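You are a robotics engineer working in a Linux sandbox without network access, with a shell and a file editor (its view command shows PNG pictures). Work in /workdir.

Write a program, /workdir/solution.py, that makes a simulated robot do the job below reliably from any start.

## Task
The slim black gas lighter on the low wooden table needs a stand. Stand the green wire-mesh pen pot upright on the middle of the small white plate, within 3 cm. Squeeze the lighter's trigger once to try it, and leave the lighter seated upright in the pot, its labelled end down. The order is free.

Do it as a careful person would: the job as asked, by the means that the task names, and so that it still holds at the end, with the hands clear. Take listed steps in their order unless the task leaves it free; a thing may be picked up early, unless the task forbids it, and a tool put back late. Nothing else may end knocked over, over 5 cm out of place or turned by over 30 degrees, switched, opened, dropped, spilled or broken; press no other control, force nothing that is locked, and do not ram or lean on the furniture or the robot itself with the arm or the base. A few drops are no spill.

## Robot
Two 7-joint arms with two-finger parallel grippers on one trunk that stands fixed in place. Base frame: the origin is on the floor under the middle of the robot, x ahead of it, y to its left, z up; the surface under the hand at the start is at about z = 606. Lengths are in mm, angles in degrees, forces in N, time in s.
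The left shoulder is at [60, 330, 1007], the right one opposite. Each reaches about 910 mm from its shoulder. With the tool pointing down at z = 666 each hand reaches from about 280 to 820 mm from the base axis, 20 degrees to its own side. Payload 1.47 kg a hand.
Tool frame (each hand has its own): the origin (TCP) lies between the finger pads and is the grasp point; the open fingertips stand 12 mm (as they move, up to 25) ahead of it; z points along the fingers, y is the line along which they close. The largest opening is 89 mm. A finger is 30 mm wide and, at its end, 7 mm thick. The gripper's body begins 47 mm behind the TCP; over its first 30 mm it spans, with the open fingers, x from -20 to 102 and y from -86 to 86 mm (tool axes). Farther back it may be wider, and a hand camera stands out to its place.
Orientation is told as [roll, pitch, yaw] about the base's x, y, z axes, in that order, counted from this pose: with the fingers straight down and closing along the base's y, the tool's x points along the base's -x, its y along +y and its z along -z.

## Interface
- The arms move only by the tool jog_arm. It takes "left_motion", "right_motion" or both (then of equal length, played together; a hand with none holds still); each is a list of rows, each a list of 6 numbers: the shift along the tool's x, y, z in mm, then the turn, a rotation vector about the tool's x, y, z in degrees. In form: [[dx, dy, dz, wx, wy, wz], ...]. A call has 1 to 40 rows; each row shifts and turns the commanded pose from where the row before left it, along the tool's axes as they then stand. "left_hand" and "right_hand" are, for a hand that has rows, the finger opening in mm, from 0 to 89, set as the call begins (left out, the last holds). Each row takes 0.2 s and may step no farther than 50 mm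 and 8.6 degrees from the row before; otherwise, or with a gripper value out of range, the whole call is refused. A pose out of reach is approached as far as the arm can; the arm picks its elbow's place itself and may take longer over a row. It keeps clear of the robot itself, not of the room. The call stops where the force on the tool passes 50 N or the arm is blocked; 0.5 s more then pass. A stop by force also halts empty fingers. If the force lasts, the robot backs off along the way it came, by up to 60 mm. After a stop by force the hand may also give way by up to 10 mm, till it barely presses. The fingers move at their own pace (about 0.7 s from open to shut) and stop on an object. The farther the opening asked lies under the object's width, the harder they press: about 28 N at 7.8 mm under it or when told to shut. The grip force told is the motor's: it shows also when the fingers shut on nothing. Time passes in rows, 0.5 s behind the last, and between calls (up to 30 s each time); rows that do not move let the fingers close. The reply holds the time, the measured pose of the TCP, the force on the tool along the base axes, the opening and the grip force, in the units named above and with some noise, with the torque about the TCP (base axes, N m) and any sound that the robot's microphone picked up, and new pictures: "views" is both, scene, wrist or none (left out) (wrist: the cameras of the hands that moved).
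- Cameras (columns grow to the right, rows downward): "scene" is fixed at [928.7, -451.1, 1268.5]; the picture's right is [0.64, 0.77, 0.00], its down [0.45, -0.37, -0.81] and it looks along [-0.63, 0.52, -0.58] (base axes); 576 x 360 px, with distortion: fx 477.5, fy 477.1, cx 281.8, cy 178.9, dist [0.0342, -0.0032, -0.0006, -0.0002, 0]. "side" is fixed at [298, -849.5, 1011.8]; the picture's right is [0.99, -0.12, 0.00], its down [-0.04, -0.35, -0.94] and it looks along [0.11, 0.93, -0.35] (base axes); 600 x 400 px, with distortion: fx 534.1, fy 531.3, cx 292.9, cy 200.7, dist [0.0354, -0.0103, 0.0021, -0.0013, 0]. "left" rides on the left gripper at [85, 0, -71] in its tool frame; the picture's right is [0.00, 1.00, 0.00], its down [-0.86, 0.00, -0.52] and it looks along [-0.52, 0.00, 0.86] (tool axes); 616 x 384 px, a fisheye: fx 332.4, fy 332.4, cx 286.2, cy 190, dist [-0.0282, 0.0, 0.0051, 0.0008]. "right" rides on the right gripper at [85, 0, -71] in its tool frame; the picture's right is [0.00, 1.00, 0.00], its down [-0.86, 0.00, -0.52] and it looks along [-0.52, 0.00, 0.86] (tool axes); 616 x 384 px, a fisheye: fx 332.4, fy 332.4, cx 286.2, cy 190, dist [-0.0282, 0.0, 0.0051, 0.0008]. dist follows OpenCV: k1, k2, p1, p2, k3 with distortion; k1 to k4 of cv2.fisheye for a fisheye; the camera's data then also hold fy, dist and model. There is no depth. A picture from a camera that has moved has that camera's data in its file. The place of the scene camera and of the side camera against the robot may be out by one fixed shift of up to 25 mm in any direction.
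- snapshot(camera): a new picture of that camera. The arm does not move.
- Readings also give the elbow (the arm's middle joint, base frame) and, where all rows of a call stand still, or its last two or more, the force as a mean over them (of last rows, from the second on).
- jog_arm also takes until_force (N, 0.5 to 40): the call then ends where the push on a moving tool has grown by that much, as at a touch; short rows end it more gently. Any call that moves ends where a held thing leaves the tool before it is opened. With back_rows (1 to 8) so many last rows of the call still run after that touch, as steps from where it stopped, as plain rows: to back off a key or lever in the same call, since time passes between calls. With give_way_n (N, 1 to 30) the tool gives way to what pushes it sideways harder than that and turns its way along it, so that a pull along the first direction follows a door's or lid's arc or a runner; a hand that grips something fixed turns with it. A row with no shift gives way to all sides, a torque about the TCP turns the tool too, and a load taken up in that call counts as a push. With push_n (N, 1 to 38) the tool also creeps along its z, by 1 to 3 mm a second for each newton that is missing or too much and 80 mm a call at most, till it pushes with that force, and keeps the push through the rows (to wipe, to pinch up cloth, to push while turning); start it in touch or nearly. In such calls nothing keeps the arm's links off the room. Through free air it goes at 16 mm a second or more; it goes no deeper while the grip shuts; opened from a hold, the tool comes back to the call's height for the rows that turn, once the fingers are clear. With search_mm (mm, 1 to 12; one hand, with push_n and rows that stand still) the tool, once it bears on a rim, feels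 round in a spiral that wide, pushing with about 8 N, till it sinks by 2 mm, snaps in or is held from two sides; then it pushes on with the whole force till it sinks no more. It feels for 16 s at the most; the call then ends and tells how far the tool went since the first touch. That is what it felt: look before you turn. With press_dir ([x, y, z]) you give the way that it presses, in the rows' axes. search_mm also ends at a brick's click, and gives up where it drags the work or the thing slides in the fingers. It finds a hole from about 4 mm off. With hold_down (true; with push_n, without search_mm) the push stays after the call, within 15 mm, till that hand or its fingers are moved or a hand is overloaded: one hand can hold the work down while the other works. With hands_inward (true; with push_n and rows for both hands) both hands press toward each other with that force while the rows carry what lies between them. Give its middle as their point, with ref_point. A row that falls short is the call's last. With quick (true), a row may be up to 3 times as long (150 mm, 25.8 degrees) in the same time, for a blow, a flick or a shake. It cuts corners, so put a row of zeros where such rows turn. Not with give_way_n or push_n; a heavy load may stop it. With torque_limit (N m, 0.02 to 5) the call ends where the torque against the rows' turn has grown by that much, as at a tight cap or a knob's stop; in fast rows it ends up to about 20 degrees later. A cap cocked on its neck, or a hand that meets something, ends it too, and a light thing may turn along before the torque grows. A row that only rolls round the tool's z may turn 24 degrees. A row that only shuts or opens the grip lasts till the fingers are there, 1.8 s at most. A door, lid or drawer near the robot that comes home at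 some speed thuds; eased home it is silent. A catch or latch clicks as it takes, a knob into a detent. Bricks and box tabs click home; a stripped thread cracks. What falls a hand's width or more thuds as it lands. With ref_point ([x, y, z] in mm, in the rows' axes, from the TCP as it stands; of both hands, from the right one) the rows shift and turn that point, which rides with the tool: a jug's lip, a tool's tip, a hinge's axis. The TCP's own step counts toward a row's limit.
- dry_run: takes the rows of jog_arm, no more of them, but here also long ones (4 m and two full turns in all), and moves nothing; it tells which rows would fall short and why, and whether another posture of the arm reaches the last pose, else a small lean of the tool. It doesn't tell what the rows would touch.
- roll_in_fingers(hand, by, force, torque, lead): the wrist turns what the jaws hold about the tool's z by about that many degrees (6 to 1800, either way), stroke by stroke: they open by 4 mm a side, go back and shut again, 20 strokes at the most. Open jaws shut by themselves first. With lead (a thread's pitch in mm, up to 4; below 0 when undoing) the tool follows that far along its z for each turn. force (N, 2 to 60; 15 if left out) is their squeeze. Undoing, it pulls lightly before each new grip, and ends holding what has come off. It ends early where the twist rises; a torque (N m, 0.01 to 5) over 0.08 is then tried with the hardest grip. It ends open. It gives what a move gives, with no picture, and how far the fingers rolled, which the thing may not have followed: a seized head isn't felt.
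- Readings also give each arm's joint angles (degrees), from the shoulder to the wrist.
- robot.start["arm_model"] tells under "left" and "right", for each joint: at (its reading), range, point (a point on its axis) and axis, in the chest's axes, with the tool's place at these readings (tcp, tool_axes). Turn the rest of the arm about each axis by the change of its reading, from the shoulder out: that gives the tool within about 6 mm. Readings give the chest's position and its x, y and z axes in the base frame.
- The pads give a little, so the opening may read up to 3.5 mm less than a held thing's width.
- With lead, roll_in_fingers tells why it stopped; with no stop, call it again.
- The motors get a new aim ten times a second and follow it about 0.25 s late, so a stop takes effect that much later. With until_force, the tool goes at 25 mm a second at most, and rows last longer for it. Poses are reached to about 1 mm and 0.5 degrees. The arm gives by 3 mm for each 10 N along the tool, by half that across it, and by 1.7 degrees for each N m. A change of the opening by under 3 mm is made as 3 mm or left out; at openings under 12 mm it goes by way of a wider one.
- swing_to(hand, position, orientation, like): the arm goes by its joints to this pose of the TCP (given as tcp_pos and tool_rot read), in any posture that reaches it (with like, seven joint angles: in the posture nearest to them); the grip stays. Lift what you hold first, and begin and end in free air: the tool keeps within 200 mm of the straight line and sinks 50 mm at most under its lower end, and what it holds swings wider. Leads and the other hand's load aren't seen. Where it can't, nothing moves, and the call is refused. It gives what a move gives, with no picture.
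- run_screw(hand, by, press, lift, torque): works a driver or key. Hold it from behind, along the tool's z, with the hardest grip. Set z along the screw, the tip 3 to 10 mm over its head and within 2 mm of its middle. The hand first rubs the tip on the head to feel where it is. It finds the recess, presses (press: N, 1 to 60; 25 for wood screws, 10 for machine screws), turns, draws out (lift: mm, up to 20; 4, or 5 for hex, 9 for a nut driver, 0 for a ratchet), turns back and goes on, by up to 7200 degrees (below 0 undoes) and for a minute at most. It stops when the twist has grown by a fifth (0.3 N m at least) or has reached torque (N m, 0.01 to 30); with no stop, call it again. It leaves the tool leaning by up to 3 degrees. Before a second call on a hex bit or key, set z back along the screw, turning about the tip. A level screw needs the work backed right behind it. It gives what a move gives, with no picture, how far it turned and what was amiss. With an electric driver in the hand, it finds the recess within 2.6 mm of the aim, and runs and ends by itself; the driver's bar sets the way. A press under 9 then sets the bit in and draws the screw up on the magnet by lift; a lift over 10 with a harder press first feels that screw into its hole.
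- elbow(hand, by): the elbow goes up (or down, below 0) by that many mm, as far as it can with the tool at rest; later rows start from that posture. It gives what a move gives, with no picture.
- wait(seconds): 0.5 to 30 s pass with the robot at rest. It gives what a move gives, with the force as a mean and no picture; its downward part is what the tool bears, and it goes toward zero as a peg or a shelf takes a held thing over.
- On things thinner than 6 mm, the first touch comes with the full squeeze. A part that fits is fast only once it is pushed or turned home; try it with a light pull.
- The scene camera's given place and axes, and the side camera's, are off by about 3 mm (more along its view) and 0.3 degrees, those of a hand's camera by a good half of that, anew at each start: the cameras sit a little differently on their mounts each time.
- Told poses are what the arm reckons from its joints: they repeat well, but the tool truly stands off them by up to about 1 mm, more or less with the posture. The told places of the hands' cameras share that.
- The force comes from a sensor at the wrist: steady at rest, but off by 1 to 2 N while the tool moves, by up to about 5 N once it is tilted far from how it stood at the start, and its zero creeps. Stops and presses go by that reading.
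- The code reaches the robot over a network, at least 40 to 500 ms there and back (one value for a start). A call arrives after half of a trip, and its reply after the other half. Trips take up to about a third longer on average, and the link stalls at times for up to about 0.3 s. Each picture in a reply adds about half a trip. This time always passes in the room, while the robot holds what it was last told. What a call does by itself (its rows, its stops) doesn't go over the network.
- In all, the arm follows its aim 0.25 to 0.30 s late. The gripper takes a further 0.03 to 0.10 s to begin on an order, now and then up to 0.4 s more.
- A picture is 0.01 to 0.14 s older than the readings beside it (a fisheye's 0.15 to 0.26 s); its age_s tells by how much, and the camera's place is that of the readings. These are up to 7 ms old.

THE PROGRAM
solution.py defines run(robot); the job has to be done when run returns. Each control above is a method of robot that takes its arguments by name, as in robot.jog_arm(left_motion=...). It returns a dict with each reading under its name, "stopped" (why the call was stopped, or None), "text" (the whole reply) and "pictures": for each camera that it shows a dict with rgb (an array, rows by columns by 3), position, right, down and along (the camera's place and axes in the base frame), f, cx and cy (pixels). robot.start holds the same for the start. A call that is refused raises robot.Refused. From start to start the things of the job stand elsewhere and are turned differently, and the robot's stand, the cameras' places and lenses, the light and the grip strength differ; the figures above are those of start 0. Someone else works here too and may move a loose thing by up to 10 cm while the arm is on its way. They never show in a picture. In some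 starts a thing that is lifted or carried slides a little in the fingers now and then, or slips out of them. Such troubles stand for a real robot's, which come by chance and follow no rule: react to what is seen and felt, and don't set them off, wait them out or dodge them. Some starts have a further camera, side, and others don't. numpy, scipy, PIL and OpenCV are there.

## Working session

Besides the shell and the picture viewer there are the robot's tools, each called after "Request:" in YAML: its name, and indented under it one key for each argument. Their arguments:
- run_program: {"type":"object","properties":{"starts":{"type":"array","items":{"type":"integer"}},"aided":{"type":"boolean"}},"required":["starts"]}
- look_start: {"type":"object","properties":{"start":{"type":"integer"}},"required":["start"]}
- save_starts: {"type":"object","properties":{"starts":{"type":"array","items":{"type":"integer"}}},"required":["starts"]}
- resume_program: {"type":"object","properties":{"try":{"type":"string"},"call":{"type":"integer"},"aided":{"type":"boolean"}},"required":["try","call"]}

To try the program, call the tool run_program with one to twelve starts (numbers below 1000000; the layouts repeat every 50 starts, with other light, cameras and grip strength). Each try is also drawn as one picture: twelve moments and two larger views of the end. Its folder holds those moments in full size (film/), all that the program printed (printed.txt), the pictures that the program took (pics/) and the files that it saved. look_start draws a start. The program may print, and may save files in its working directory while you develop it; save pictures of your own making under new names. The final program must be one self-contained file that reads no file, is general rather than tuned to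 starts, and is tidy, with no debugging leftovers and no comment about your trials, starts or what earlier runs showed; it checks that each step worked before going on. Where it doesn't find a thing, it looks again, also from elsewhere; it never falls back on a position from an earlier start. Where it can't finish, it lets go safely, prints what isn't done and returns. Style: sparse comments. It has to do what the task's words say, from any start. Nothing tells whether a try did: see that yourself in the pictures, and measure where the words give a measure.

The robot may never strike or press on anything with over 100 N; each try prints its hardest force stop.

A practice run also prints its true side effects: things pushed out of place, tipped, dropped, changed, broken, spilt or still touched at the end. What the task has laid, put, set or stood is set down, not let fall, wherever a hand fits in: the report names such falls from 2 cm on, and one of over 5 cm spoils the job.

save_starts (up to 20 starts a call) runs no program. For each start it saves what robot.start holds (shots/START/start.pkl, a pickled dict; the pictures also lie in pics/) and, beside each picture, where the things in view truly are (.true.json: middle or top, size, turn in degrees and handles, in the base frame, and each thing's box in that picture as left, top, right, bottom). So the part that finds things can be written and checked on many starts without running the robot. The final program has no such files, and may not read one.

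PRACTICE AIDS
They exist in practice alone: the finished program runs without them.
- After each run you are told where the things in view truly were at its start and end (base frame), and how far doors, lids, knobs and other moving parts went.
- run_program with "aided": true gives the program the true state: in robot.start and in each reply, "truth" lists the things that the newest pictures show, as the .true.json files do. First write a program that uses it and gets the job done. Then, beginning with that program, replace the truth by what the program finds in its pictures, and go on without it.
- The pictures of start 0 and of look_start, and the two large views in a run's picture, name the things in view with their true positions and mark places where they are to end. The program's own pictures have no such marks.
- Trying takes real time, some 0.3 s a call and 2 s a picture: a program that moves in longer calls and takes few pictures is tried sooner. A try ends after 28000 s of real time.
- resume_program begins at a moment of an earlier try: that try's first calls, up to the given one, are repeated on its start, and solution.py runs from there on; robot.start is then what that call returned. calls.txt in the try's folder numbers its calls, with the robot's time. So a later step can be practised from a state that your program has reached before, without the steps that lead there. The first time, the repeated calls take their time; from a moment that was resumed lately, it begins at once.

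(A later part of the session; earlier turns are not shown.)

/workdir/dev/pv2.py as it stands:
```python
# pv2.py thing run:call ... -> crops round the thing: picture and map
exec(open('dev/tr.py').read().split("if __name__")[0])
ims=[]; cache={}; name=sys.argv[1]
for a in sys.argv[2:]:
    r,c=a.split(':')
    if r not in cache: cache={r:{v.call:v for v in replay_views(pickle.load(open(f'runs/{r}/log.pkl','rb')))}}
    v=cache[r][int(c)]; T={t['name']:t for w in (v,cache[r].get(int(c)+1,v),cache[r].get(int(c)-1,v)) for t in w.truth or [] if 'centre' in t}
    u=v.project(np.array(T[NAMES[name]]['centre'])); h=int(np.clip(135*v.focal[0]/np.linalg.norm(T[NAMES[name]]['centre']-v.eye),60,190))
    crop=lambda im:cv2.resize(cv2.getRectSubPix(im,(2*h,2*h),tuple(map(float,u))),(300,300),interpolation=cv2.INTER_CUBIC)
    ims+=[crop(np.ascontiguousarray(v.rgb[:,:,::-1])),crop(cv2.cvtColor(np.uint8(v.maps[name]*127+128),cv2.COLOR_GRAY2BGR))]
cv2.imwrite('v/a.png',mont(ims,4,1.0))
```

View /workdir/v/a.png

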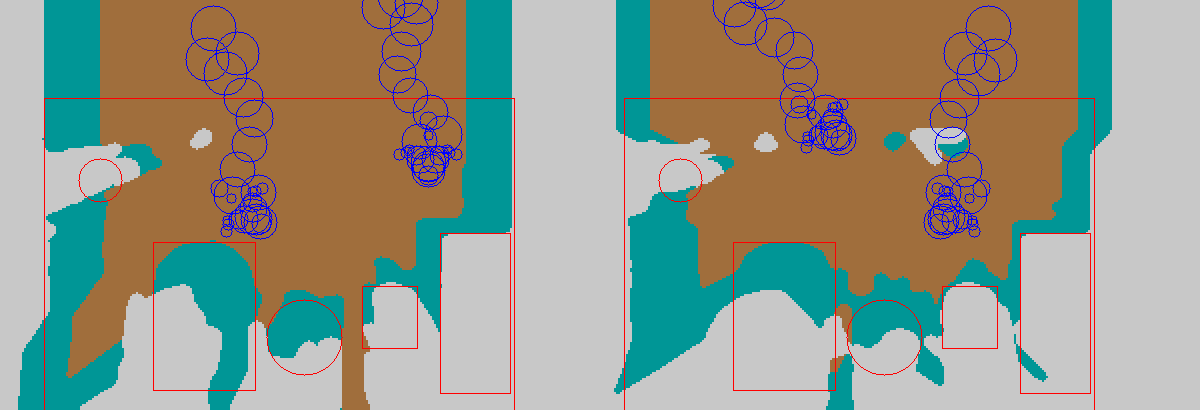

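```bash
cd /workdir && grep snapshot runs/017_start74/calls.txt | awk '{printf "%s ",$1}'; python dev/pv2.py lighter 017_start74:70 017_start74:71 017_start74:73 017_start74:74 017_start74:65 017_start74:66 && echo ok
```

```text
4 5 8 9 12 13 19 20 24 25 27 28 38 39 43 44 46 47 51 52 54 55 65 66 70 71 73 74 76 77 79 80 82 83 91 92 ok
```

View /workdir/v/a.png

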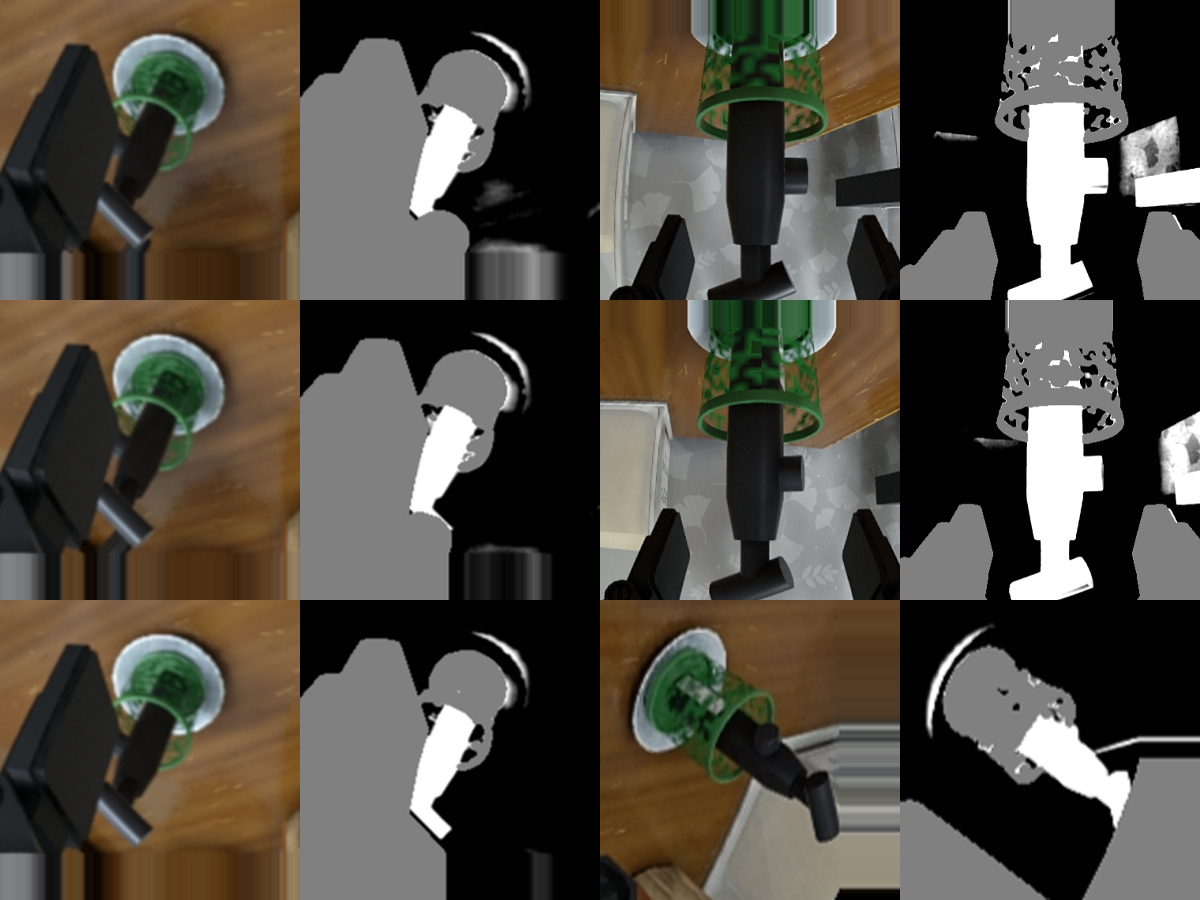

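```bash
cd /workdir && ls . src dev runs && wc -l src/* && cat dev/build.sh
```

```text
.:
dev
pics
runs
shots
solution.py
src
start0
v

dev:
base.py
build.sh
cam.py
dbg.py
dbg2.py
dbg3.py
e1.py
e2.py
e3.py
e4.py
e5.py
ed.py
ev.py
f1.py
fake.py
hdr.py
hook.py
inhand.py
kin.py
lay.py
lg.sh
mont.py
ov.py
pv.py
pv2.py
scan.py
shape.py
shape2.py
summ.py
t1.py
t10.py
t11.py
t12.py
t13.py
t2.py
t3.py
t4.py
t5.py
t6.py
t7.py
t8.py
t9.py
tr.py
trace.py
tv.py
wrap.py

runs:
003_start29
003_start4
004_start2
005_start2
006_start2
007_start54
007_start60
007_start69
007_start74
007_start77
007_start78
008_start60
009_start52
010_start2
010_start53
010_start64
011_start10
011_start18
011_start2
011_start24
011_start27
011_start28
012_start55
012_start66
016_start126
016_start66
017_start103
017_start110
017_start112
017_start74
017_start77
017_start78

src:
a_geom.py
b_vision.py
c_room.py
d_body.py
e_plan.py
f_job.py
  230 src/a_geom.py
  263 src/b_vision.py
   51 src/c_room.py
   72 src/d_body.py
  197 src/e_plan.py
  432 src/f_job.py
 1245 total
#!/bin/bash
cd /workdir; cat src/[a-f]_*.py > solution.py
[ "$1" = dev ] && cat dev/wrap.py dev/trace.py >> solution.py
python -m py_compile solution.py; rm -rf __pycache__; wc -l solution.py
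```

```bash
cd /workdir && cat src/a_geom.py src/b_vision.py
```

```text
"""Stand the pen pot on the plate, seat the lighter in it, and squeeze its trigger once."""
from collections import Counter
from dataclasses import dataclass
from functools import partial
from itertools import product
from types import SimpleNamespace

import cv2
import numpy as np
from scipy import ndimage
from scipy.spatial.transform import Rotation

TABLE = 606.0
HANDS = ("left", "right")
OTHER = {"left": "right", "right": "left"}
UP = np.array([0.0, 0.0, 1.0])


class Retry(Exception):
    """A step went wrong; look again and go on from what is seen."""


class GiveUp(Exception):
    """The job cannot be finished."""


# ---------------------------------------------------------------- poses

def shift(x=0.0, y=0.0, z=0.0):
    pose = np.eye(4)
    pose[:3, 3] = x, y, z
    return pose


def turn(axis, degrees):
    pose = np.eye(4)
    pose[:3, :3] = Rotation.from_rotvec(np.radians(degrees) * np.asarray(axis, float)).as_matrix()
    return pose


DOWN = turn([0, 1, 0], 180)


def tool(point, heading, tilt):
    """Fingers down, then leant by tilt toward the heading; they close level."""
    return shift(*point) @ turn(UP, heading) @ turn([0, 1, 0], -tilt) @ DOWN


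def apply(pose, points):
    return points @ np.swapaxes(pose[..., :3, :3], -1, -2) + pose[..., None, :3, 3]


def unit(v):
    return v / (np.linalg.norm(v, axis=-1, keepdims=True) + 1e-9)


def difference(a, b):
    """Shift and rotation vector, in base axes, that lead from pose a to pose b."""
    spin = b[..., :3, :3] @ np.swapaxes(a[..., :3, :3], -1, -2)
    return b[..., :3, 3] - a[..., :3, 3], Rotation.from_matrix(spin).as_rotvec()


def gap(a, b):
    move, spin = difference(a, b)
    return np.linalg.norm(move, axis=-1), np.degrees(np.linalg.norm(spin, axis=-1))


def between(a, b, share):
    move, spin = difference(a, b)
    pose = a.copy()
    pose[..., :3, 3] += move * share
    pose[..., :3, :3] = Rotation.from_rotvec(spin * share).as_matrix() @ a[..., :3, :3]
    return pose


def lean(pose):
    return np.degrees(np.arccos(np.clip(pose[2, 2], -1, 1)))


def upright(pose):
    """The pose, turned about its origin the shortest way till its z points up."""
    result = turn(unit(np.cross(pose[:3, 2], UP)), lean(pose)) @ pose
    result[:3, 3] = pose[:3, 3]
    return result


def yaw(pose):
    level = upright(pose)
    return np.degrees(np.arctan2(level[1, 0], level[0, 0]))


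def apart(a, b):
    return np.hypot(*(a[:2, 3] - b[:2, 3]))


# ---------------------------------------------------------------- the things

def ring(rx, ry, z, power=2.0):
    angle = np.linspace(0, 2 * np.pi, 32, endpoint=False)
    x, y = (np.sign(v) * np.abs(v) ** (2 / power) for v in (np.cos(angle), np.sin(angle)))
    return np.stack([rx * x, ry * y, np.full_like(x, z)], 1)


def cylinder(radius, low, high):
    return np.vstack([ring(radius, radius, low), ring(radius, radius, high)])


@dataclass(eq=False)
class Thing:
    """Convex parts for seeing it and balls for avoiding it, about the middle of its foot.

    bleed is by how many pixels its colour spreads past its outline; rests are the ways it can lie,
    each as its roll, its lean and the height of its foot.
    """
    name: str
    height: float
    bleed: float
    parts: list
    balls: np.ndarray
    rests: tuple = ()


# The lighter's trigger faces its -y.
TRIGGER_Z, TRIGGER_Y, NOZZLE_Z = 125.5, -7.0, 196.0
POT_SEAT, POT_FLOOR = 8.0, 4.5
LIGHTER = Thing(
    name="lighter", height=215.0, bleed=0.3,
    parts=[np.vstack([ring(16.4, 15.6, 0, 3), ring(14.8, 16, 131, 3), ring(9.7, 11.5, 166, 3)]),
           cylinder(7.8, 160, 192),
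           apply(shift(0, 2.5, NOZZLE_Z) @ turn([1, 0, 0], -65), cylinder(9.5, -23.7, 23.7)),
           apply(shift(z=TRIGGER_Z) @ turn([1, 0, 0], 90), cylinder(9.5, 10, 28.5))],
    balls=np.array([[0, 0, z, 19] for z in range(19, 165, 28)]
                   + [[0, -21, 125, 12], [0, -12, 188, 14], [0, 16, 201, 14]], float),
    rests=((0, 90, 16.4), (180, 90, 16.4), (90, 84, 15.6), (270, 86, 15.6)))
POT = Thing(
    name="pot", height=98.0, bleed=-1.7, parts=[cylinder(41.3, 0, 98)],
    balls=np.array([[*p, 18] for z in (18, 50, 82) for p in ring(24, 24, z)[::4]]),
    rests=((0, 90, 41.3),))
PLATE = Thing(
    name="plate", height=20.0, bleed=0.7, parts=[cylinder(60.2, 16.3, 16.8)],
    balls=np.array([[*p, 22] for p in ring(40, 40, -2)[::4]]))
THINGS = (POT, PLATE, LIGHTER)


def balls_of(thing, pose):
    return np.c_[apply(pose, thing.balls[:, :3]), thing.balls[:, 3]]


# ---------------------------------------------------------------- the arms

def fingertip(opening):
    """How far the fingertips stand ahead of the TCP."""
    return 25.6 - 55 + np.sqrt(55 ** 2 - (opening / 2 - 8.1) ** 2)


def hand_balls(opening):
    """Balls [x, y, z, radius] that cover the gripper; the first six are its fingers."""
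    y, tip = opening / 2, fingertip(opening)
    pairs = [[0, y + 3, tip - 10, 13], [0, y + 9, tip - 38, 17], [0, y + 26, tip - 68, 17],
             [0, 28, -70, 27], [0, 18, -115, 36]]
    single = [[0, 0, -160, 45], [0, 0, -205, 42], [0, 0, -250, 43],
              [-42, 0, -105, 26], [92, 0, -82, 24], [60, 0, -112, 14]]
    return np.array([[x, s * y, z, r] for x, y, z, r in pairs for s in (1, -1)] + single, float)


class Arm:
    """Kinematics of one arm, for many postures at once."""

    def __init__(self, name, start):
        model, chest = start["arm_model"][name], np.array(start["chest position"])
        self.side = 1 if name == "left" else -1
        self.zero, self.limits = np.radians(model["at"]), np.radians(model["range"])
        self.limits[3] = np.radians([32, 165])
        self.points, self.axes = np.array(model["point"]) + chest, unit(np.array(model["axis"]))
        self.tcp = shift(*(np.array(model["tcp"]) + chest))
        self.tcp[:3, :3] = Rotation.from_matrix(np.array(model["tool_axes"]).T).as_matrix()

    def forward(self, q):
        pose = np.tile(np.eye(4), (len(q), 1, 1))
        points, axes = [], []
        for point, axis, angle in zip(self.points, self.axes, (q - self.zero).T):
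            points.append(pose[:, :3, :3] @ point + pose[:, :3, 3])
            axes.append(pose[:, :3, :3] @ axis)
            joint = np.tile(np.eye(4), (len(q), 1, 1))
            joint[:, :3, :3] = Rotation.from_rotvec(angle[:, None] * axis).as_matrix()
            joint[:, :3, 3] = point - joint[:, :3, :3] @ point
            pose = pose @ joint
        return pose @ self.tcp, np.stack(points, 1), np.stack(axes, 1)

    def free(self, q):
        """Degrees left to the nearest joint limit."""
        return np.degrees(np.minimum(q - self.limits[:, 0], self.limits[:, 1] - q).min(1))

    def solve(self, q, goal, rounds):
        """Least joint motion toward the goal, as the robot's own control does it."""
        for _ in range(rounds):
            pose, points, axes = self.forward(q)
            move, spin = difference(pose, goal)
            rates = np.concatenate([np.cross(axes, pose[:, None, :3, 3] - points) / 400, axes], 2)
            square = np.swapaxes(rates, 1, 2) @ rates + 1e-3 * np.eye(6)
            step = (rates @ np.linalg.solve(square, np.hstack([move / 400, spin])[..., None]))[..., 0]
            q = q + step / np.maximum(1, np.abs(step).max(1, keepdims=True) / 0.5)
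        return q

    def postures(self, goals, now):
        """Several postures for each goal, and the goal's index for each."""
        seeds = np.radians([[-swivel * 0.8, 20, swivel, 115, roll, 55, 0] for swivel, roll in
                            ((-60, 35), (-30, 15), (0, 0), (30, -15), (60, -35), (0, -80), (0, 80))])
        reach = goals[:, :3, 3] - 230 * goals[:, :3, 2] - self.points[0]
        q = np.tile(np.vstack([seeds, now]), (len(goals), 1, 1))
        q[:, :-1, 0] -= self.side * np.arctan2(reach[:, 1:2], reach[:, :1])
        index = np.repeat(np.arange(len(goals)), len(seeds) + 1)
        q, goals = q.reshape(-1, 7), goals[index]
        pose, _, axes = self.forward(q)
        q[:, 6] += np.sum(difference(pose, goals)[1] * axes[:, 6], 1)
        return (self.solve(q, goals, 14) + np.pi) % (2 * np.pi) - np.pi, index

    def balls(self, q, opening):
        """TCP poses, and centres and radii of balls that cover the hand and the arm."""
        pose, points, axes = self.forward(q)
        shoulder, upper, elbow, wrist = (points[:, i] for i in (1, 2, 3, 4))
        out, bend = axes[:, 3] * self.side, axes[:, 5] * self.side
        back = axes[:, 4] * self.side
        links = [(wrist, 45), (wrist + 65 * bend, 48), (wrist + 65 * back + 50 * bend, 46),
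                 (wrist + 125 * back + 15 * bend, 45), (wrist + 190 * back, 48),
                 (wrist + 250 * back + 30 * out, 52), (wrist + 320 * back + 80 * out, 55),
                 (elbow + 80 * out, 55), (elbow - 10 * out, 55), (0.3 * shoulder + 0.7 * upper, 58)]
        hand = hand_balls(opening)
        centres = np.concatenate([apply(pose, hand[:, :3]), np.stack([c for c, _ in links], 1)], 1)
        return pose, centres, np.r_[hand[:, 3], [r for _, r in links]]


# ---------------------------------------------------------------- seeing

def finger_shapes(opening):
    """Convex point sets, in tool axes, round what the hand camera sees of its own fingers."""
    y, tip = opening / 2, fingertip(opening)
    boxes = [[(15, y, y + 8, tip), (15, y, y + 9, tip - 20)],
             [(16, y, y + 13, tip - 14), (16, y - 2, y + 21, tip - 48)],
             [(17, y - 3, y + 21, tip - 36), (17, 0, y + 45, -62)]]
    return [np.array([[sx * x, side * v, z] for x, low, high, z in box for sx in (1, -1) for v in (low, high)])
            for box in boxes for side in (1, -1)]


class View:
    """A hand camera's picture. Its maps are +1 on a colour, -1 off it and 0 where hidden."""

    def __init__(self, picture, shapes, balls):
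        self.eye = np.array(picture["position"], float)
        self.axes = np.array([picture["right"], picture["down"], picture["along"]], float)
        self.focal = np.array([picture["f"], picture["fy"]])
        self.centre = np.array([picture["cx"], picture["cy"]])
        self.dist = np.array(picture["dist"])
        rgb = cv2.GaussianBlur(np.asarray(picture["rgb"], np.float32), (0, 0), 0.7)
        self.size = rgb.shape[:2]
        rows, columns = np.indices(self.size)
        self.open = np.hypot(columns - self.centre[0], rows - self.centre[1]) < 1.03 * self.focal[0]
        self.open &= ~self.cover(shapes, balls, 4)
        self.maps = self.colours(rgb)

    def colours(self, rgb):
        red, green, blue = cv2.split(rgb)
        soft = cv2.GaussianBlur(rgb, (0, 0), 1.0) + 4
        warmth = np.log(soft[..., 0] / soft[..., 1])
        wood = self.open & (warmth > np.percentile(warmth[self.open], 80) - 0.15)
        level, tint = np.median(red[wood]), np.median(warmth[wood])
        grey = np.clip((tint - 0.2 - warmth) / 0.15, 0, 1)

        leaf = (green - np.maximum(red, blue)) / (green + 25)
        mesh = morph(ndimage.binary_fill_holes(morph(leaf > 0.14, cv2.MORPH_CLOSE, 7)), cv2.MORPH_OPEN, 1)
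        pot = np.maximum(np.clip((leaf - 0.14) / 0.14, -1, 1), 2.0 * morph(mesh, cv2.MORPH_ERODE, 1) - 1)
        lighter = np.clip((0.47 + 0.3 * grey - red / level) / 0.15, -1, 1)
        plate = np.clip((blue / level - 0.7) / 0.3, -1, 1)
        plate[morph(mesh, cv2.MORPH_DILATE, 2)] = 0
        lighter[morph(leaf > 0.1, cv2.MORPH_DILATE, 1)] = 0

        red, green, blue = cv2.split(cv2.GaussianBlur(cv2.medianBlur(rgb.astype(np.uint8), 9) * np.float32(1), (0, 0), 2))
        hue, richness = (green - blue) / np.maximum(red - blue, 5), (red - blue) / (red + 5)
        bare = np.where(hue < np.median(hue[wood]) + 0.045, 1.0, -0.6)
        bare[(richness < 0.65 * np.median(richness[wood])) | (red < 0.3 * level)] = -1
        maps = {"pot": pot, "plate": plate, "lighter": lighter, "table": bare}
        return {name: (values * self.open).astype(np.float32) for name, values in maps.items()}

    def project(self, points):
        x, y, z = np.moveaxis((points - self.eye) @ self.axes.T, -1, 0)
        radius = np.hypot(x, y) + 1e-9
        angle = np.minimum(np.arctan2(radius, z), 1.5)
        bent = angle * np.polyval([*self.dist[::-1], 1], angle ** 2) / radius
        return np.stack([x * bent, y * bent], -1) * self.focal + self.centre

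    def sample(self, image, points):
        pixels = np.moveaxis(self.project(points)[..., ::-1], -1, 0)
        return ndimage.map_coordinates(image, pixels, order=1, output=np.float32)

    def cover(self, shapes, balls, margin):
        """Mask of the pixels that convex point sets and balls cover."""
        shapes = [np.linspace(s[:, None], s[None, ::max(1, len(s) // 8)], 5).reshape(-1, 3) for s in shapes]
        for *centre, radius in balls:
            if (centre - self.eye) @ self.axes[2] > radius:
                shapes.append(centre + ring(radius, radius, 0) @ facing(centre - self.eye))
        mask = np.zeros(self.size, np.uint8)
        for shape in shapes:
            cv2.fillConvexPoly(mask, cv2.convexHull(np.round(self.project(shape)).astype(np.int32)), 1)
        return morph(mask, cv2.MORPH_DILATE, margin)


def morph(mask, operation, radius):
    disc = cv2.getStructuringElement(cv2.MORPH_ELLIPSE, (2 * radius + 1,) * 2)
    return cv2.morphologyEx(np.uint8(mask), operation, disc) > 0


def facing(direction):
    """Three axes, as rows, the last of which is the direction."""
    along = unit(direction)
    right = unit(np.cross(along, [0.31, 0.87, 0.38]))
    return np.array([right, np.cross(along, right), along])


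def outline(thing, pose, eye, spacing):
    """Points on the thing's silhouette as seen from eye, and their outward directions."""
    parts = [apply(pose, part) for part in thing.parts]
    axes = facing(apply(pose, UP[None] * thing.height * 0.6)[0] - eye)

    def flat(points):
        local = (points - eye) @ axes.T
        return local[:, :2] / np.maximum(local[:, 2:], 1)

    rims = [part[cv2.convexHull(flat(part).astype(np.float32) * 1e3, returnPoints=False)[:, 0]]
            for part in parts]
    points, normals = [], []
    for rim in rims:
        edges = np.roll(rim, -1, 0) - rim
        across = np.cross(edges, unit(rim - eye))
        ends = np.cumsum(np.linalg.norm(across, axis=1)) + 1e-6
        places = np.arange(spacing / 2, ends[-1], spacing)
        edge = np.searchsorted(ends, places)
        share = 1 - (ends[edge] - places) / np.diff(ends, prepend=0)[edge]
        found = rim[edge] + edges[edge] * share[:, None]
        shown = np.ones(len(found), bool)
        for other in rims:
            if other is not rim:
                walls = unit(np.cross(np.roll(other, -1, 0) - other, other - eye))
                shown &= ((found - eye) @ walls.T).max(1) > 1.0
        points.append(found[shown])
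        normals.append(unit(across[edge])[shown])
    return np.vstack(points), np.vstack(normals)


def edges_near(thing, pose, view, reach):
    """For each outline point: how far out the picture's edge lies, and how plain it is."""
    points, normals = outline(thing, pose, view.eye, 3.0)
    pixel = np.linalg.norm(points - view.eye, axis=1) / view.focal[0]
    steps = np.linspace(-1, 1, 33)
    span = np.maximum(reach, 4 * pixel)
    values = view.sample(view.maps[thing.name],
                         points[:, None] + (span[:, None] * steps)[..., None] * normals[:, None])
    inner = ndimage.uniform_filter1d(values, 7, axis=1, mode="nearest")
    plain = np.minimum(inner[:, 1:-7], -inner[:, 8:])
    before, after = values[:, 4:-4], values[:, 5:-3]
    plain = np.where((before > 0) & (after <= 0), plain, 0)
    best = np.argmax(plain * (1 - 0.6 * np.abs(steps[4:-4])), 1)
    rows = np.arange(len(points))
    part = before[rows, best] / np.maximum(before[rows, best] - after[rows, best], 1e-6)
    offset = (steps[4 + best] + np.clip(part, 0, 1) / 16) * span - thing.bleed * pixel
    visible = (np.abs(values[:, 10:-10]) > 0).all(1)
    return points, normals, pixel, offset, np.clip(2 * plain[rows, best], 0, 1), visible


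# How far a guess may be off: in mm along, and in degrees about, the base axes.
ON_TABLE = (30, 30, 0.5, 0.2, 0.2, 40)
ON_SUPPORT = (20, 20, 2, 2.5, 2.5, 40)
IN_HAND = (2, 2, 10, 0.8, 0.8, 4)
SLID = (8, 8, 15, 7, 7, 3)
ANYHOW = (30, 30, 15, 20, 20, 40)


def fit(thing, guess, views, spread, reach=14.0, pivot=0.0):
    """Pull the thing's outline onto the pictures' edges, turning it about the height pivot on its axis.

    Each picture may also shift a little on its own, as the cameras' places are not exact.
    """
    centre = apply(guess, UP[None] * pivot)[0]
    stiffness = np.diag(np.r_[spread, [1.5] * 3 * len(views)] ** -2.0)
    state = np.zeros(len(stiffness))

    def posed():
        pose = shift(*(centre + state[:3])) @ turn(state[3:6], 1) @ shift(*-centre) @ guess
        return pose, [shift(*own) @ pose for own in state[6:].reshape(-1, 3)]

    for span in np.geomspace(reach, 4.0, 9):
        rows, misses, weights = [], [], []
        for mine, view, pose in zip(np.eye(len(views)), views, posed()[1]):
            points, normals, pixel, offset, plain, _ = edges_near(thing, pose, view, span)
            turning = np.radians(np.cross(points - centre - state[:3], normals))
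            if thing is not LIGHTER:
                turning -= np.outer(turning @ pose[:3, 2], pose[:3, 2])
            rows.append(np.hstack([normals, turning, np.kron(mine, normals)]))
            misses.append(offset)
            weights.append(plain / (1 + 2 * pixel) ** 2)
        rows, misses, weights = np.vstack(rows), np.concatenate(misses), np.concatenate(weights)
        step = np.zeros(len(state))
        for scale in (span, span / 2.5):
            weighted = rows.T * weights / (1 + ((misses - rows @ step) / scale) ** 2) ** 2
            step = np.linalg.solve(weighted @ rows + stiffness, weighted @ misses - stiffness @ state)
        state += step

    hits = seen = 0
    for view, pose in zip(views, posed()[1]):
        _, _, pixel, offset, plain, visible = edges_near(thing, pose, view, 5.0)
        hits += np.sum(visible * plain * np.exp(-(offset / (1.2 + pixel)) ** 4))
        seen += np.sum(visible)
    quality = hits / (seen + 12)
    return SimpleNamespace(pose=posed()[0], hits=hits, quality=quality, score=hits * quality)


def fills(thing, pose, views):
    """Whether the thing's colour is where it should be, even if its edges are lost in the background."""
    values = []
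    for view in views:
        points, normals = outline(thing, pose, view.eye, 3.0)
        values.extend(view.sample(view.maps[thing.name], points - 5 * normals))
    return np.sum(np.greater(values, 0)) > 30 + 6 * np.sum(np.less(values, 0))


def likely(thing, pose, views):
    """Dark gaps in the clutter look much like the lighter, but have little bare table round them."""
    points = ring(85, 85, TABLE) + apply(pose, UP[None] * thing.height / 2) * [1, 1, 0]
    looks = sum(view.sample(view.maps["table"], points) for view in views)
    return thing is not LIGHTER or np.sum(looks > 0.2) > 0.4 * (np.count_nonzero(looks) + 4)


def search(thing, attitudes, views, count, near):
    """Likely poses of the thing on the table, among the attitudes shifted about; within 150 mm of near, if given."""
    tile = np.array([[x, y, 0] for x, y in product(np.arange(-45.5, 49, 7), repeat=2)])
    found = []
    for attitude, x, y in product(attitudes, range(230, 830, 98), range(-540, 540, 98)):
        pose = shift(x, y) @ attitude
        middles = apply(pose, UP[None] * thing.height * 0.48) + tile
        looks = np.array([view.sample(view.maps[thing.name], middles) for view in views])
        close = near is None or np.linalg.norm((middles - near[:3, 3])[:, :2], axis=1) < 150
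        offsets = tile[(looks.max(0) > 0.3) & close]
        if not len(offsets):
            continue
        score = 0
        for view in views:
            points, normals = outline(thing, pose, view.eye, 14.0)
            inside, outside = (view.sample(view.maps[thing.name], offsets[:, None] + points + side * normals)
                               for side in (-7, 7))
            score = score + np.maximum(np.minimum(inside, -outside), 0).mean(1)
        found.append((score.max(), shift(*offsets[score.argmax()]) @ pose))
    found.sort(key=lambda entry: -entry[0])
    return [pose for _, pose in found if likely(thing, pose, views)][:count]


def best_of(fits):
    return max(fits, key=lambda f: f.score, default=SimpleNamespace(pose=None, hits=0, quality=0, score=0))


def refine(thing, pose, views, level):
    """The fit of a thing that stands near the pose on a surface of height level."""
    pose = shift(z=level - pose[2, 3]) @ upright(pose)
    spread = ON_TABLE if level == TABLE else ON_SUPPORT
    kept = fit(thing, pose, views, spread)
    if thing is not LIGHTER:
        return kept
    turned = best_of(fit(thing, upright(kept.pose) @ turn(UP, angle), views, spread) for angle in range(45, 360, 45))
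    return turned if turned.score > 1.06 * kept.score else kept


def find_standing(thing, views, near, level_at):
    places = search(thing, [shift(z=TABLE)], views, 5, near)
    fits = [fit(thing, shift(z=level_at(pose) - TABLE) @ pose, views, ON_TABLE) for pose in places]
    found = best_of(f for f in fits if likely(thing, f.pose, views))
    return refine(thing, found.pose, views, level_at(found.pose)) if found.hits else found


def find_lying(thing, views, near):
    rests = [shift(z=TABLE + height) @ turn([0, 1, 0], tilt) @ turn(UP, roll) for roll, tilt, height in thing.rests]
    attitudes = [turn(UP, angle) @ shift(-thing.height / 2) @ rest for angle in range(0, 360, 15) for rest in rests[:2]]
    found = best_of(fit(thing, pose, views, ON_SUPPORT, 20) for pose in search(thing, attitudes, views, 8, near))
    if not found.hits:
        return found
    foot, axis = found.pose[:3, 3], found.pose[:3, 2]
    heading = shift(*foot[:2]) @ turn(UP, np.degrees(np.arctan2(axis[1], axis[0])))
    ends = (heading, heading @ shift(thing.height) @ turn(UP, 180))
    return best_of(fit(thing, end @ rest, views, ON_SUPPORT, 20) for end, rest in product(ends, rests))


def find_leaning(pot, views):
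    """The lighter's fit when it leans on the pot's rim."""
    guesses = [pot @ turn(UP, way) @ shift(-19, 0, POT_FLOOR + 6) @ turn([0, 1, 0], 23) @ turn(UP, angle)
               for way, angle in product(range(0, 360, 30), range(0, 360, 90))]
    return best_of(fit(LIGHTER, pose, views, ANYHOW, 20) for pose in guesses)
```

```bash
cd /workdir && cat src/c_room.py src/d_body.py src/e_plan.py
```

```text
# ---------------------------------------------------------------- the room

class Room:
    """Where the table is bare. Whatever else covers it counts as a column without a top."""

    CELL, CORNER, LOW = 5.0, np.array([-300.0, -900.0]), 190.0

    def __init__(self, views, placed):
        grid = np.moveaxis(np.indices((270, 360)), 0, -1) * self.CELL + self.CORNER
        shapes = [apply(pose, part) for thing, pose in placed for part in thing.parts]
        maps = [view.maps["table"] * ~view.cover(shapes, [], 6) for view in views]
        under = np.zeros(grid.shape[:2], bool)
        for x, y, _, radius in [ball for thing, pose in placed for ball in balls_of(thing, pose)]:
            under |= np.linalg.norm(grid - [x, y], axis=2) < radius + 8
        near = int((345 - self.CORNER[0]) / self.CELL)

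        def covered(height, trust):
            points = np.dstack([grid, np.full(under.shape, TABLE + height)])
            looks = np.array([view.sample(image, points) for view, image in zip(views, maps)])
            off = np.array([morph(look < -0.5, cv2.MORPH_CLOSE, 2) for look in looks])
            steep = np.array([unit(view.eye - points)[..., 2] ** 3 for view in views])
            seen_bare = (steep * (looks > 0.5) * ~off).max(0)
            bare = (seen_bare > trust * (steep * off).max(0)) | under
            known = bare | off.any(0)
            nearest = ndimage.distance_transform_edt(~known, return_distances=False, return_indices=True)
            bare = ndimage.median_filter(bare[tuple(nearest)], 5)
            # Next to the robot there is floor instead of table; only the walls go on there.
            span = bare[near:near + 5].any(0)
            bare[:near] = np.logical_or.accumulate(span) & np.logical_or.accumulate(span[::-1])[::-1]
            plain = ~bare & ((looks < -0.8).sum(0) > 1)
            mask = morph(plain | ~ndimage.binary_fill_holes(bare), cv2.MORPH_OPEN, 3)
            return mask, mask & (((looks < -0.8) * steep).sum(0) < 0.5 * (off * steep).sum(0))

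        # Shiny sides mirror the table, so such things show only higher up.
        tall, low = covered(0, 0)[0], covered(140, 0)[0]
        # What has nearly the table's colour has vague edges: go by the steepest looks, and keep wide of it.
        vague = morph(covered(0, 0.75)[1] & morph(tall, cv2.MORPH_DILATE, 12), cv2.MORPH_OPEN, 3)
        tall |= morph(vague, cv2.MORPH_DILATE, 4) & morph(low, cv2.MORPH_CLOSE, 3)
        # Small islands are mostly glare, so they are shunned but bar no way.
        labels = ndimage.label(tall)[0]
        large = np.bincount(labels.ravel())[labels] > 300
        self.tall, self.low = self.distances(tall & large), self.distances(tall | low)

    def distances(self, mask):
        return (ndimage.distance_transform_edt(~mask) - ndimage.distance_transform_edt(mask)) * self.CELL

    def at(self, field, points):
        cells = np.moveaxis((points[..., :2] - self.CORNER) / self.CELL, -1, 0)
        return ndimage.map_coordinates(field, cells, order=1, mode="nearest")


# ---------------------------------------------------------------- the controls

class Body:
    """The robot's controls in terms of poses."""

    def __init__(self, robot):
        self.robot, self.now = robot, robot.start
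        self.arms = {hand: Arm(hand, robot.start) for hand in HANDS}

    def pose(self, hand):
        pose = shift(*self.now[f"{hand}_tcp_pos"])
        pose[:3, :3] = Rotation.from_euler("xyz", self.now[f"{hand}_tool_rot"], degrees=True).as_matrix()
        return pose @ DOWN

    def joints(self, hand):
        return np.radians([self.now[f"{hand}_joint angles"]])

    def width(self, hand):
        return self.now[f"{hand}_width"]

    def balls(self, hand):
        _, centres, radii = self.arms[hand].balls(self.joints(hand), self.width(hand))
        return np.c_[centres[0], radii]

    def jog(self, hand, poses, step=35.0, **options):
        """Go straight from pose to pose. Returns why the robot stopped, if it did."""
        rows, last = [], self.pose(hand)
        for pose in poses:
            distance, angle = gap(last, pose)
            count = int(max(distance, 5 * angle) / step) + 1
            stations = [between(last, pose, share) for share in np.linspace(0, 1, count + 1)]
            for a, b in zip(stations, stations[1:]):
                rows.append(np.r_[[1] * 3, [np.degrees(1)] * 3]
                            * (np.array(difference(a, b)) @ a[:3, :3]).ravel())
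            last = pose
        rows = np.vstack([rows, np.zeros((2, 6))]).tolist()
        for first in range(0, len(rows), 40):
            self.now = self.robot.jog_arm(**{f"{hand}_motion": rows[first:first + 40]}, **options)
            if self.now["stopped"]:
                return self.now["stopped"]
        return None

    def move(self, hand, poses, step=35.0, **options):
        stopped = self.jog(hand, poses, step, **options)
        distance, angle = gap(self.pose(hand), poses[-1])
        if stopped or distance > 6 or angle > 3:
            raise Retry(f"the {hand} hand did not arrive: {stopped or 'out of reach'}")

    def swing(self, hand, ways):
        """Go by the joints to the first pose and posture that the robot accepts; False if there is none."""
        for pose, posture in ways[:8]:
            angles = Rotation.from_matrix((pose @ DOWN)[:3, :3]).as_euler("xyz", degrees=True)
            try:
                self.now = self.robot.swing_to(hand=hand, position=pose[:3, 3].tolist(),
                                               orientation=angles.tolist(), like=np.degrees(posture).tolist())
            except self.robot.Refused:
                continue
            if self.now["stopped"]:
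                raise Retry(f"the {hand} arm's swing was stopped: {self.now['stopped']}")
            return True
        return False

    def grip(self, hand, opening):
        self.now = self.robot.jog_arm(**{f"{hand}_motion": [[0.0] * 6] * 3, f"{hand}_hand": opening})
        return self.width(hand)

    def view(self, hand):
        picture = self.robot.snapshot(camera=hand)["pictures"][hand]
        fingers = [apply(self.pose(hand), shape) for shape in finger_shapes(self.width(hand))]
        return View(picture, fingers, self.balls(OTHER[hand]) + [0, 0, 0, 6])


# ---------------------------------------------------------------- planning

STANDOFF, TRANSIT, OVER_RIM = 60.0, 920.0, 145.0
# Heights of the foot over the table. Even from the fingertips the pot hangs clear of the plate,
# and the lighter reaches the table before it can fall over.
CARRY = {POT: 47.0, LIGHTER: 20.0}


@dataclass(eq=False)
class Grasp:
    """A tool pose on a thing. The fingers come in askew by twist and turn the thing as they shut."""
    pose: np.ndarray
    opening: float
    widths: tuple
    cost: float
    twist: float = 0.0

    @property
    def aim(self):
        return turn(UP, self.twist) @ self.pose


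def on_nozzle(heading, tilt):
    """The fingertips stay just above the lighter's shoulders."""
    height = 168.5 + 25.5 * np.cos(np.radians(tilt)) + 15 * np.sin(np.radians(abs(tilt)))
    return tool([0, 2, height], heading, tilt)


def on_body(height, heading, tilt):
    """The fingertips reach 14 mm past the lighter's axis, short of the table when it lies there."""
    depth = (14 - 15 * np.cos(np.radians(tilt))) / np.sin(np.radians(abs(tilt)))
    return tool([0, 0, height], heading, tilt) @ shift(z=depth - 25)


RIM_GRASPS = [Grasp(turn(UP, angle) @ tool([0, 39, 94], heading, tilt), 36, (0.6, 14), abs(tilt) / 8)
              for angle, heading, tilt in product(range(0, 360, 30), (0, 180), (0, -15, 15))]
NOZZLE_GRASPS = [Grasp(on_nozzle(heading, tilt), 52, (15, 27), abs(tilt) / 25 + abs(twist) / 10, twist)
                 for heading, tilt, twist in product((-90, 90), range(-45, 61, 15), (0, -25, 25))]
BODY_GRASPS = [Grasp(on_body(height, heading, tilt), 56, (27, 42), abs(twist) / 10 + abs(height - 85) / 20, twist)
               for height, heading, tilt, twist in
               product((55, 85), range(0, 360, 90), (45, 60, 75, 88, -60, -75, -88), (0, -25, 25))]
TRIGGER_GRASPS = [Grasp(tool([0, TRIGGER_Y, TRIGGER_Z + 4], heading, tilt) @ shift(z=-5), 75, (39, 54),
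                        abs(abs(tilt) - 52) / 20)
                  for heading, tilt in product((0, 180), (-52, 44, 52, 62))]


def way_in(poses):
    """Tool poses high over, just short of, and at each grasp."""
    short = poses @ shift(z=-STANDOFF)
    high = short.copy()
    high[..., 2, 3] = np.maximum(short[..., 2, 3] + 30, TRANSIT)
    return [high, short, poses]


def way_across(start, held, goals, hover, side, level):
    """Tool poses that take the held thing, level mm up and side mm aside, near to, over and onto its goal."""
    end = goals @ np.linalg.inv(held)
    line = (goals - start @ held)[:, :3, 3] * [1, 1, 0]
    near = end.copy()
    near[:, :3, 3] -= unit(line) * np.minimum(np.linalg.norm(line, axis=1, keepdims=True), 120)
    near[:, 2, 3] += TABLE + level - goals[:, 2, 3]
    lift = start.copy()
    lift[:, 2, 3] = np.maximum(start[:, 2, 3], near[:, 2, 3])
    via = between(lift, near, 0.5)
    via[:, :3, 3] += side[:, None] * np.cross(UP, unit(line))
    raised, over = near.copy(), end.copy()
    raised[:, 2, 3] = over[:, 2, 3] = np.maximum(near[:, 2, 3], end[:, 2, 3] + hover)
    return [lift, via, near, raised, over, end]


def nearest(centres, radii, balls):
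    square = (centres ** 2).sum(-1)[..., None] + (balls[:, :3] ** 2).sum(-1) - 2 * centres @ balls[:, :3].T
    return ((np.sqrt(np.maximum(square, 0)) - balls[:, 3]).min(-1) - radii).min(-1)


class Planner:
    """Prices the motions of one arm by how near they come to things and to the joints' limits."""

    NO_WAY = 1000.0
    # Margins to: low clutter, tall clutter, table, own stand, other arm, joint limits, the aim, each thing.
    WEIGHT = np.array([2.5, 22, 12, 12, 12, 10, 0, 10, 10, 10])
    SOFTNESS = np.array([25.0, 15, 4, 15, 20, 6, 1, 8, 6, 10])

    def __init__(self, body, hand, room, where, slack):
        self.arm, self.hand, self.room, self.where = body.arms[hand], hand, room, where
        self.now, self.other = body.joints(hand), body.balls(OTHER[hand])
        self.least = np.r_[-np.inf, -slack, np.zeros(8)]

    def margins(self, q, opening, target=None, held=None):
        pose, centres, radii = self.arm.balls(q, opening)
        if held is not None:
            centres = np.concatenate([centres, apply(pose @ held, target.balls[:, :3])], 1)
            radii = np.r_[radii, target.balls[:, 3]]
        x, y, z = np.moveaxis(centres, -1, 0)
        low = np.hypot(np.maximum(self.room.at(self.room.low, centres), 0),
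                       np.maximum(z - TABLE - self.room.LOW, 0))
        stand = np.minimum(np.hypot(np.maximum(x - 175, 0), np.maximum(z - 745, 0)), x + 150)
        posts = np.hypot(np.hypot(x - 60, np.abs(y) - 330), np.maximum(z - 1040, 0)) - 75
        stand[:, :22] = np.minimum(stand, posts)[:, :22]
        columns = [(v - radii).min(1) for v in (low, self.room.at(self.room.tall, centres), z - TABLE, stand)]
        columns += [nearest(centres, radii, self.other), self.arm.free(q), np.ones(len(q))]
        for thing in THINGS:
            first = 6 if thing is target else 0
            balls = balls_of(thing, self.where.get(thing, shift(z=-1000)))
            columns.append(nearest(centres[:, first:], radii[first:], balls))
        return np.stack(columns, 1), pose

    def barred(self, margins):
        return (margins < self.least).any(1)

    def price(self, margins):
        cost = self.WEIGHT * np.exp(-np.maximum(margins / self.SOFTNESS, -2))
        return cost.sum(1) + self.NO_WAY * self.barred(margins)

    def follow(self, q, poses, opening, target=None, held=None):
        """Postures at the end of straight moves through the poses, and the least margins on the way."""
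        least, last = np.inf, self.arm.forward(q)[0]
        for pose in poses:
            distance, angle = gap(last, pose)
            for share in np.linspace(0, 1, int(np.max(distance / 55 + angle / 25)) + 2)[1:]:
                aim = between(last, pose, share)
                q = self.arm.solve(q, aim, 2)
                margins, reached = self.margins(q, opening, target, held)
                margins[:, 6] = 3 - gap(reached, aim)[0]
                least = np.minimum(least, margins)
            last = pose
        return q, least

    def swing(self, q, opening):
        """Price of going by the joints from the present posture to each of q."""
        start, end = self.arm.forward(self.now)[0][:, :3, 3], self.arm.forward(q)[0][:, :3, 3]
        least = np.inf
        for share in np.linspace(0, 1, 13)[1:]:
            margins, pose = self.margins(self.now + share * (q - self.now), opening)
            stray = np.linalg.norm(pose[:, :3, 3] - start - share * (end - start), axis=1)
            margins[:, 6] = np.minimum(170 - stray, pose[:, 2, 3] - np.minimum(start, end)[:, 2] + 40)
            least = np.minimum(least, margins)
        least -= np.minimum(self.margins(self.now, opening)[0], 0)
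        return self.price(least) / 2 + self.NO_WAY * self.barred(least) + np.abs(q - self.now).sum(1) / 12

    def postures(self, goals, opening):
        q, index = self.arm.postures(goals, self.now)
        margins, reached = self.margins(q, opening)
        distance, angle = gap(reached, goals[index])
        good = (distance < 1) & (angle < 0.5) & ~self.barred(margins)
        return q[good], index[good], margins[good]

    def travel(self, goals, costs):
        """Ways to swing the open hand to one of the goals, the cheapest first."""
        q, index, margins = self.postures(goals, 89)
        total = costs[index] + self.price(margins) + self.swing(q, 89)
        return [(goals[index[k]], q[k]) for k in np.argsort(total) if total[k] < self.NO_WAY]

    def draw_in(self, goals):
        """As travel, in a room not yet seen: the arm shall not go farther ahead, out or down than it is."""
        q, index = self.arm.postures(goals, self.now)
        free = self.arm.free(q)
        good = (sum(gap(self.arm.forward(q)[0], goals[index])) < 1) & (free > 3)
        q, index, extents = q[good], index[good], []
        for share in np.linspace(0, 1, 25):
            _, centres, radii = self.arm.balls(self.now + share * (q - self.now), 89)
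            extents.append((centres * [1, self.arm.side, -1] + radii[:, None]).max(1))
        beyond = np.maximum(np.max(extents, 0) - np.maximum(extents[0], [560, 460, -900]), 0).sum(1)
        total = beyond + np.maximum(extents[-1][:, 1], 460) / 4 + 3 * np.abs(q - self.now).sum(1) + 30 / free[good]
        return [(goals[index[k]], q[k]) for k in np.argsort(total)]

    def approaches(self, thing, grasps, swing=True):
        """Ways to get the fingers round the thing, the cheapest first."""
        opening = grasps[0].opening
        high, short, poses = way_in(self.where[thing] @ np.array([grasp.aim for grasp in grasps]))
        first, index, _ = self.postures(high, opening)
        if not len(first):
            return []
        q, above = self.follow(first, [short[index]], opening)
        q, close = self.follow(q, [poses[index]], opening, thing)
        total = self.price(np.minimum(above, close)) + [grasps[i].cost for i in index]
        total += self.swing(first, opening) if swing else 0
        return [SimpleNamespace(cost=total[k], hand=self.hand, grasp=grasps[index[k]], high=high[index[k]],
                                posture=first[k], end=q[k]) for k in np.argsort(total) if total[k] < self.NO_WAY]

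    def carries(self, thing, q, held, opening, goals, costs, hover):
        """For each start posture and pose in the hand: the price and the poses of the best way to a goal."""
        ways = [(0, CARRY[thing], 0), (120, CARRY[thing], 0.7), (-120, CARRY[thing], 0.7), (0, OVER_RIM, 3.0)]
        start, goal, way = np.indices((len(q), len(goals), len(ways))).reshape(3, -1)
        side, level, extra = np.array(ways)[way].T
        poses = way_across(self.arm.forward(q)[0][start], held[start], goals[goal], hover, side, level)
        now, up = self.follow(q[start], poses[:1], opening)
        now, across = self.follow(now, poses[1:5], opening, thing, held[start])
        now, down = self.follow(now, way_in(poses[5])[::-1], opening)
        least = np.minimum(up, np.minimum(across, down))
        least[:, 7 + THINGS.index(thing)] = 99
        spin = gap(poses[0], poses[5])[1]
        total = self.price(least) + costs[goal] + extra + spin / 120 + self.NO_WAY * (spin > 170)
        best = total.reshape(len(q), -1).argmin(1) + np.arange(len(q)) * (len(total) // len(q))
        return [SimpleNamespace(cost=total[k], goal=goals[goal[k]], poses=[pose[k] for pose in poses]) for k in best]
```

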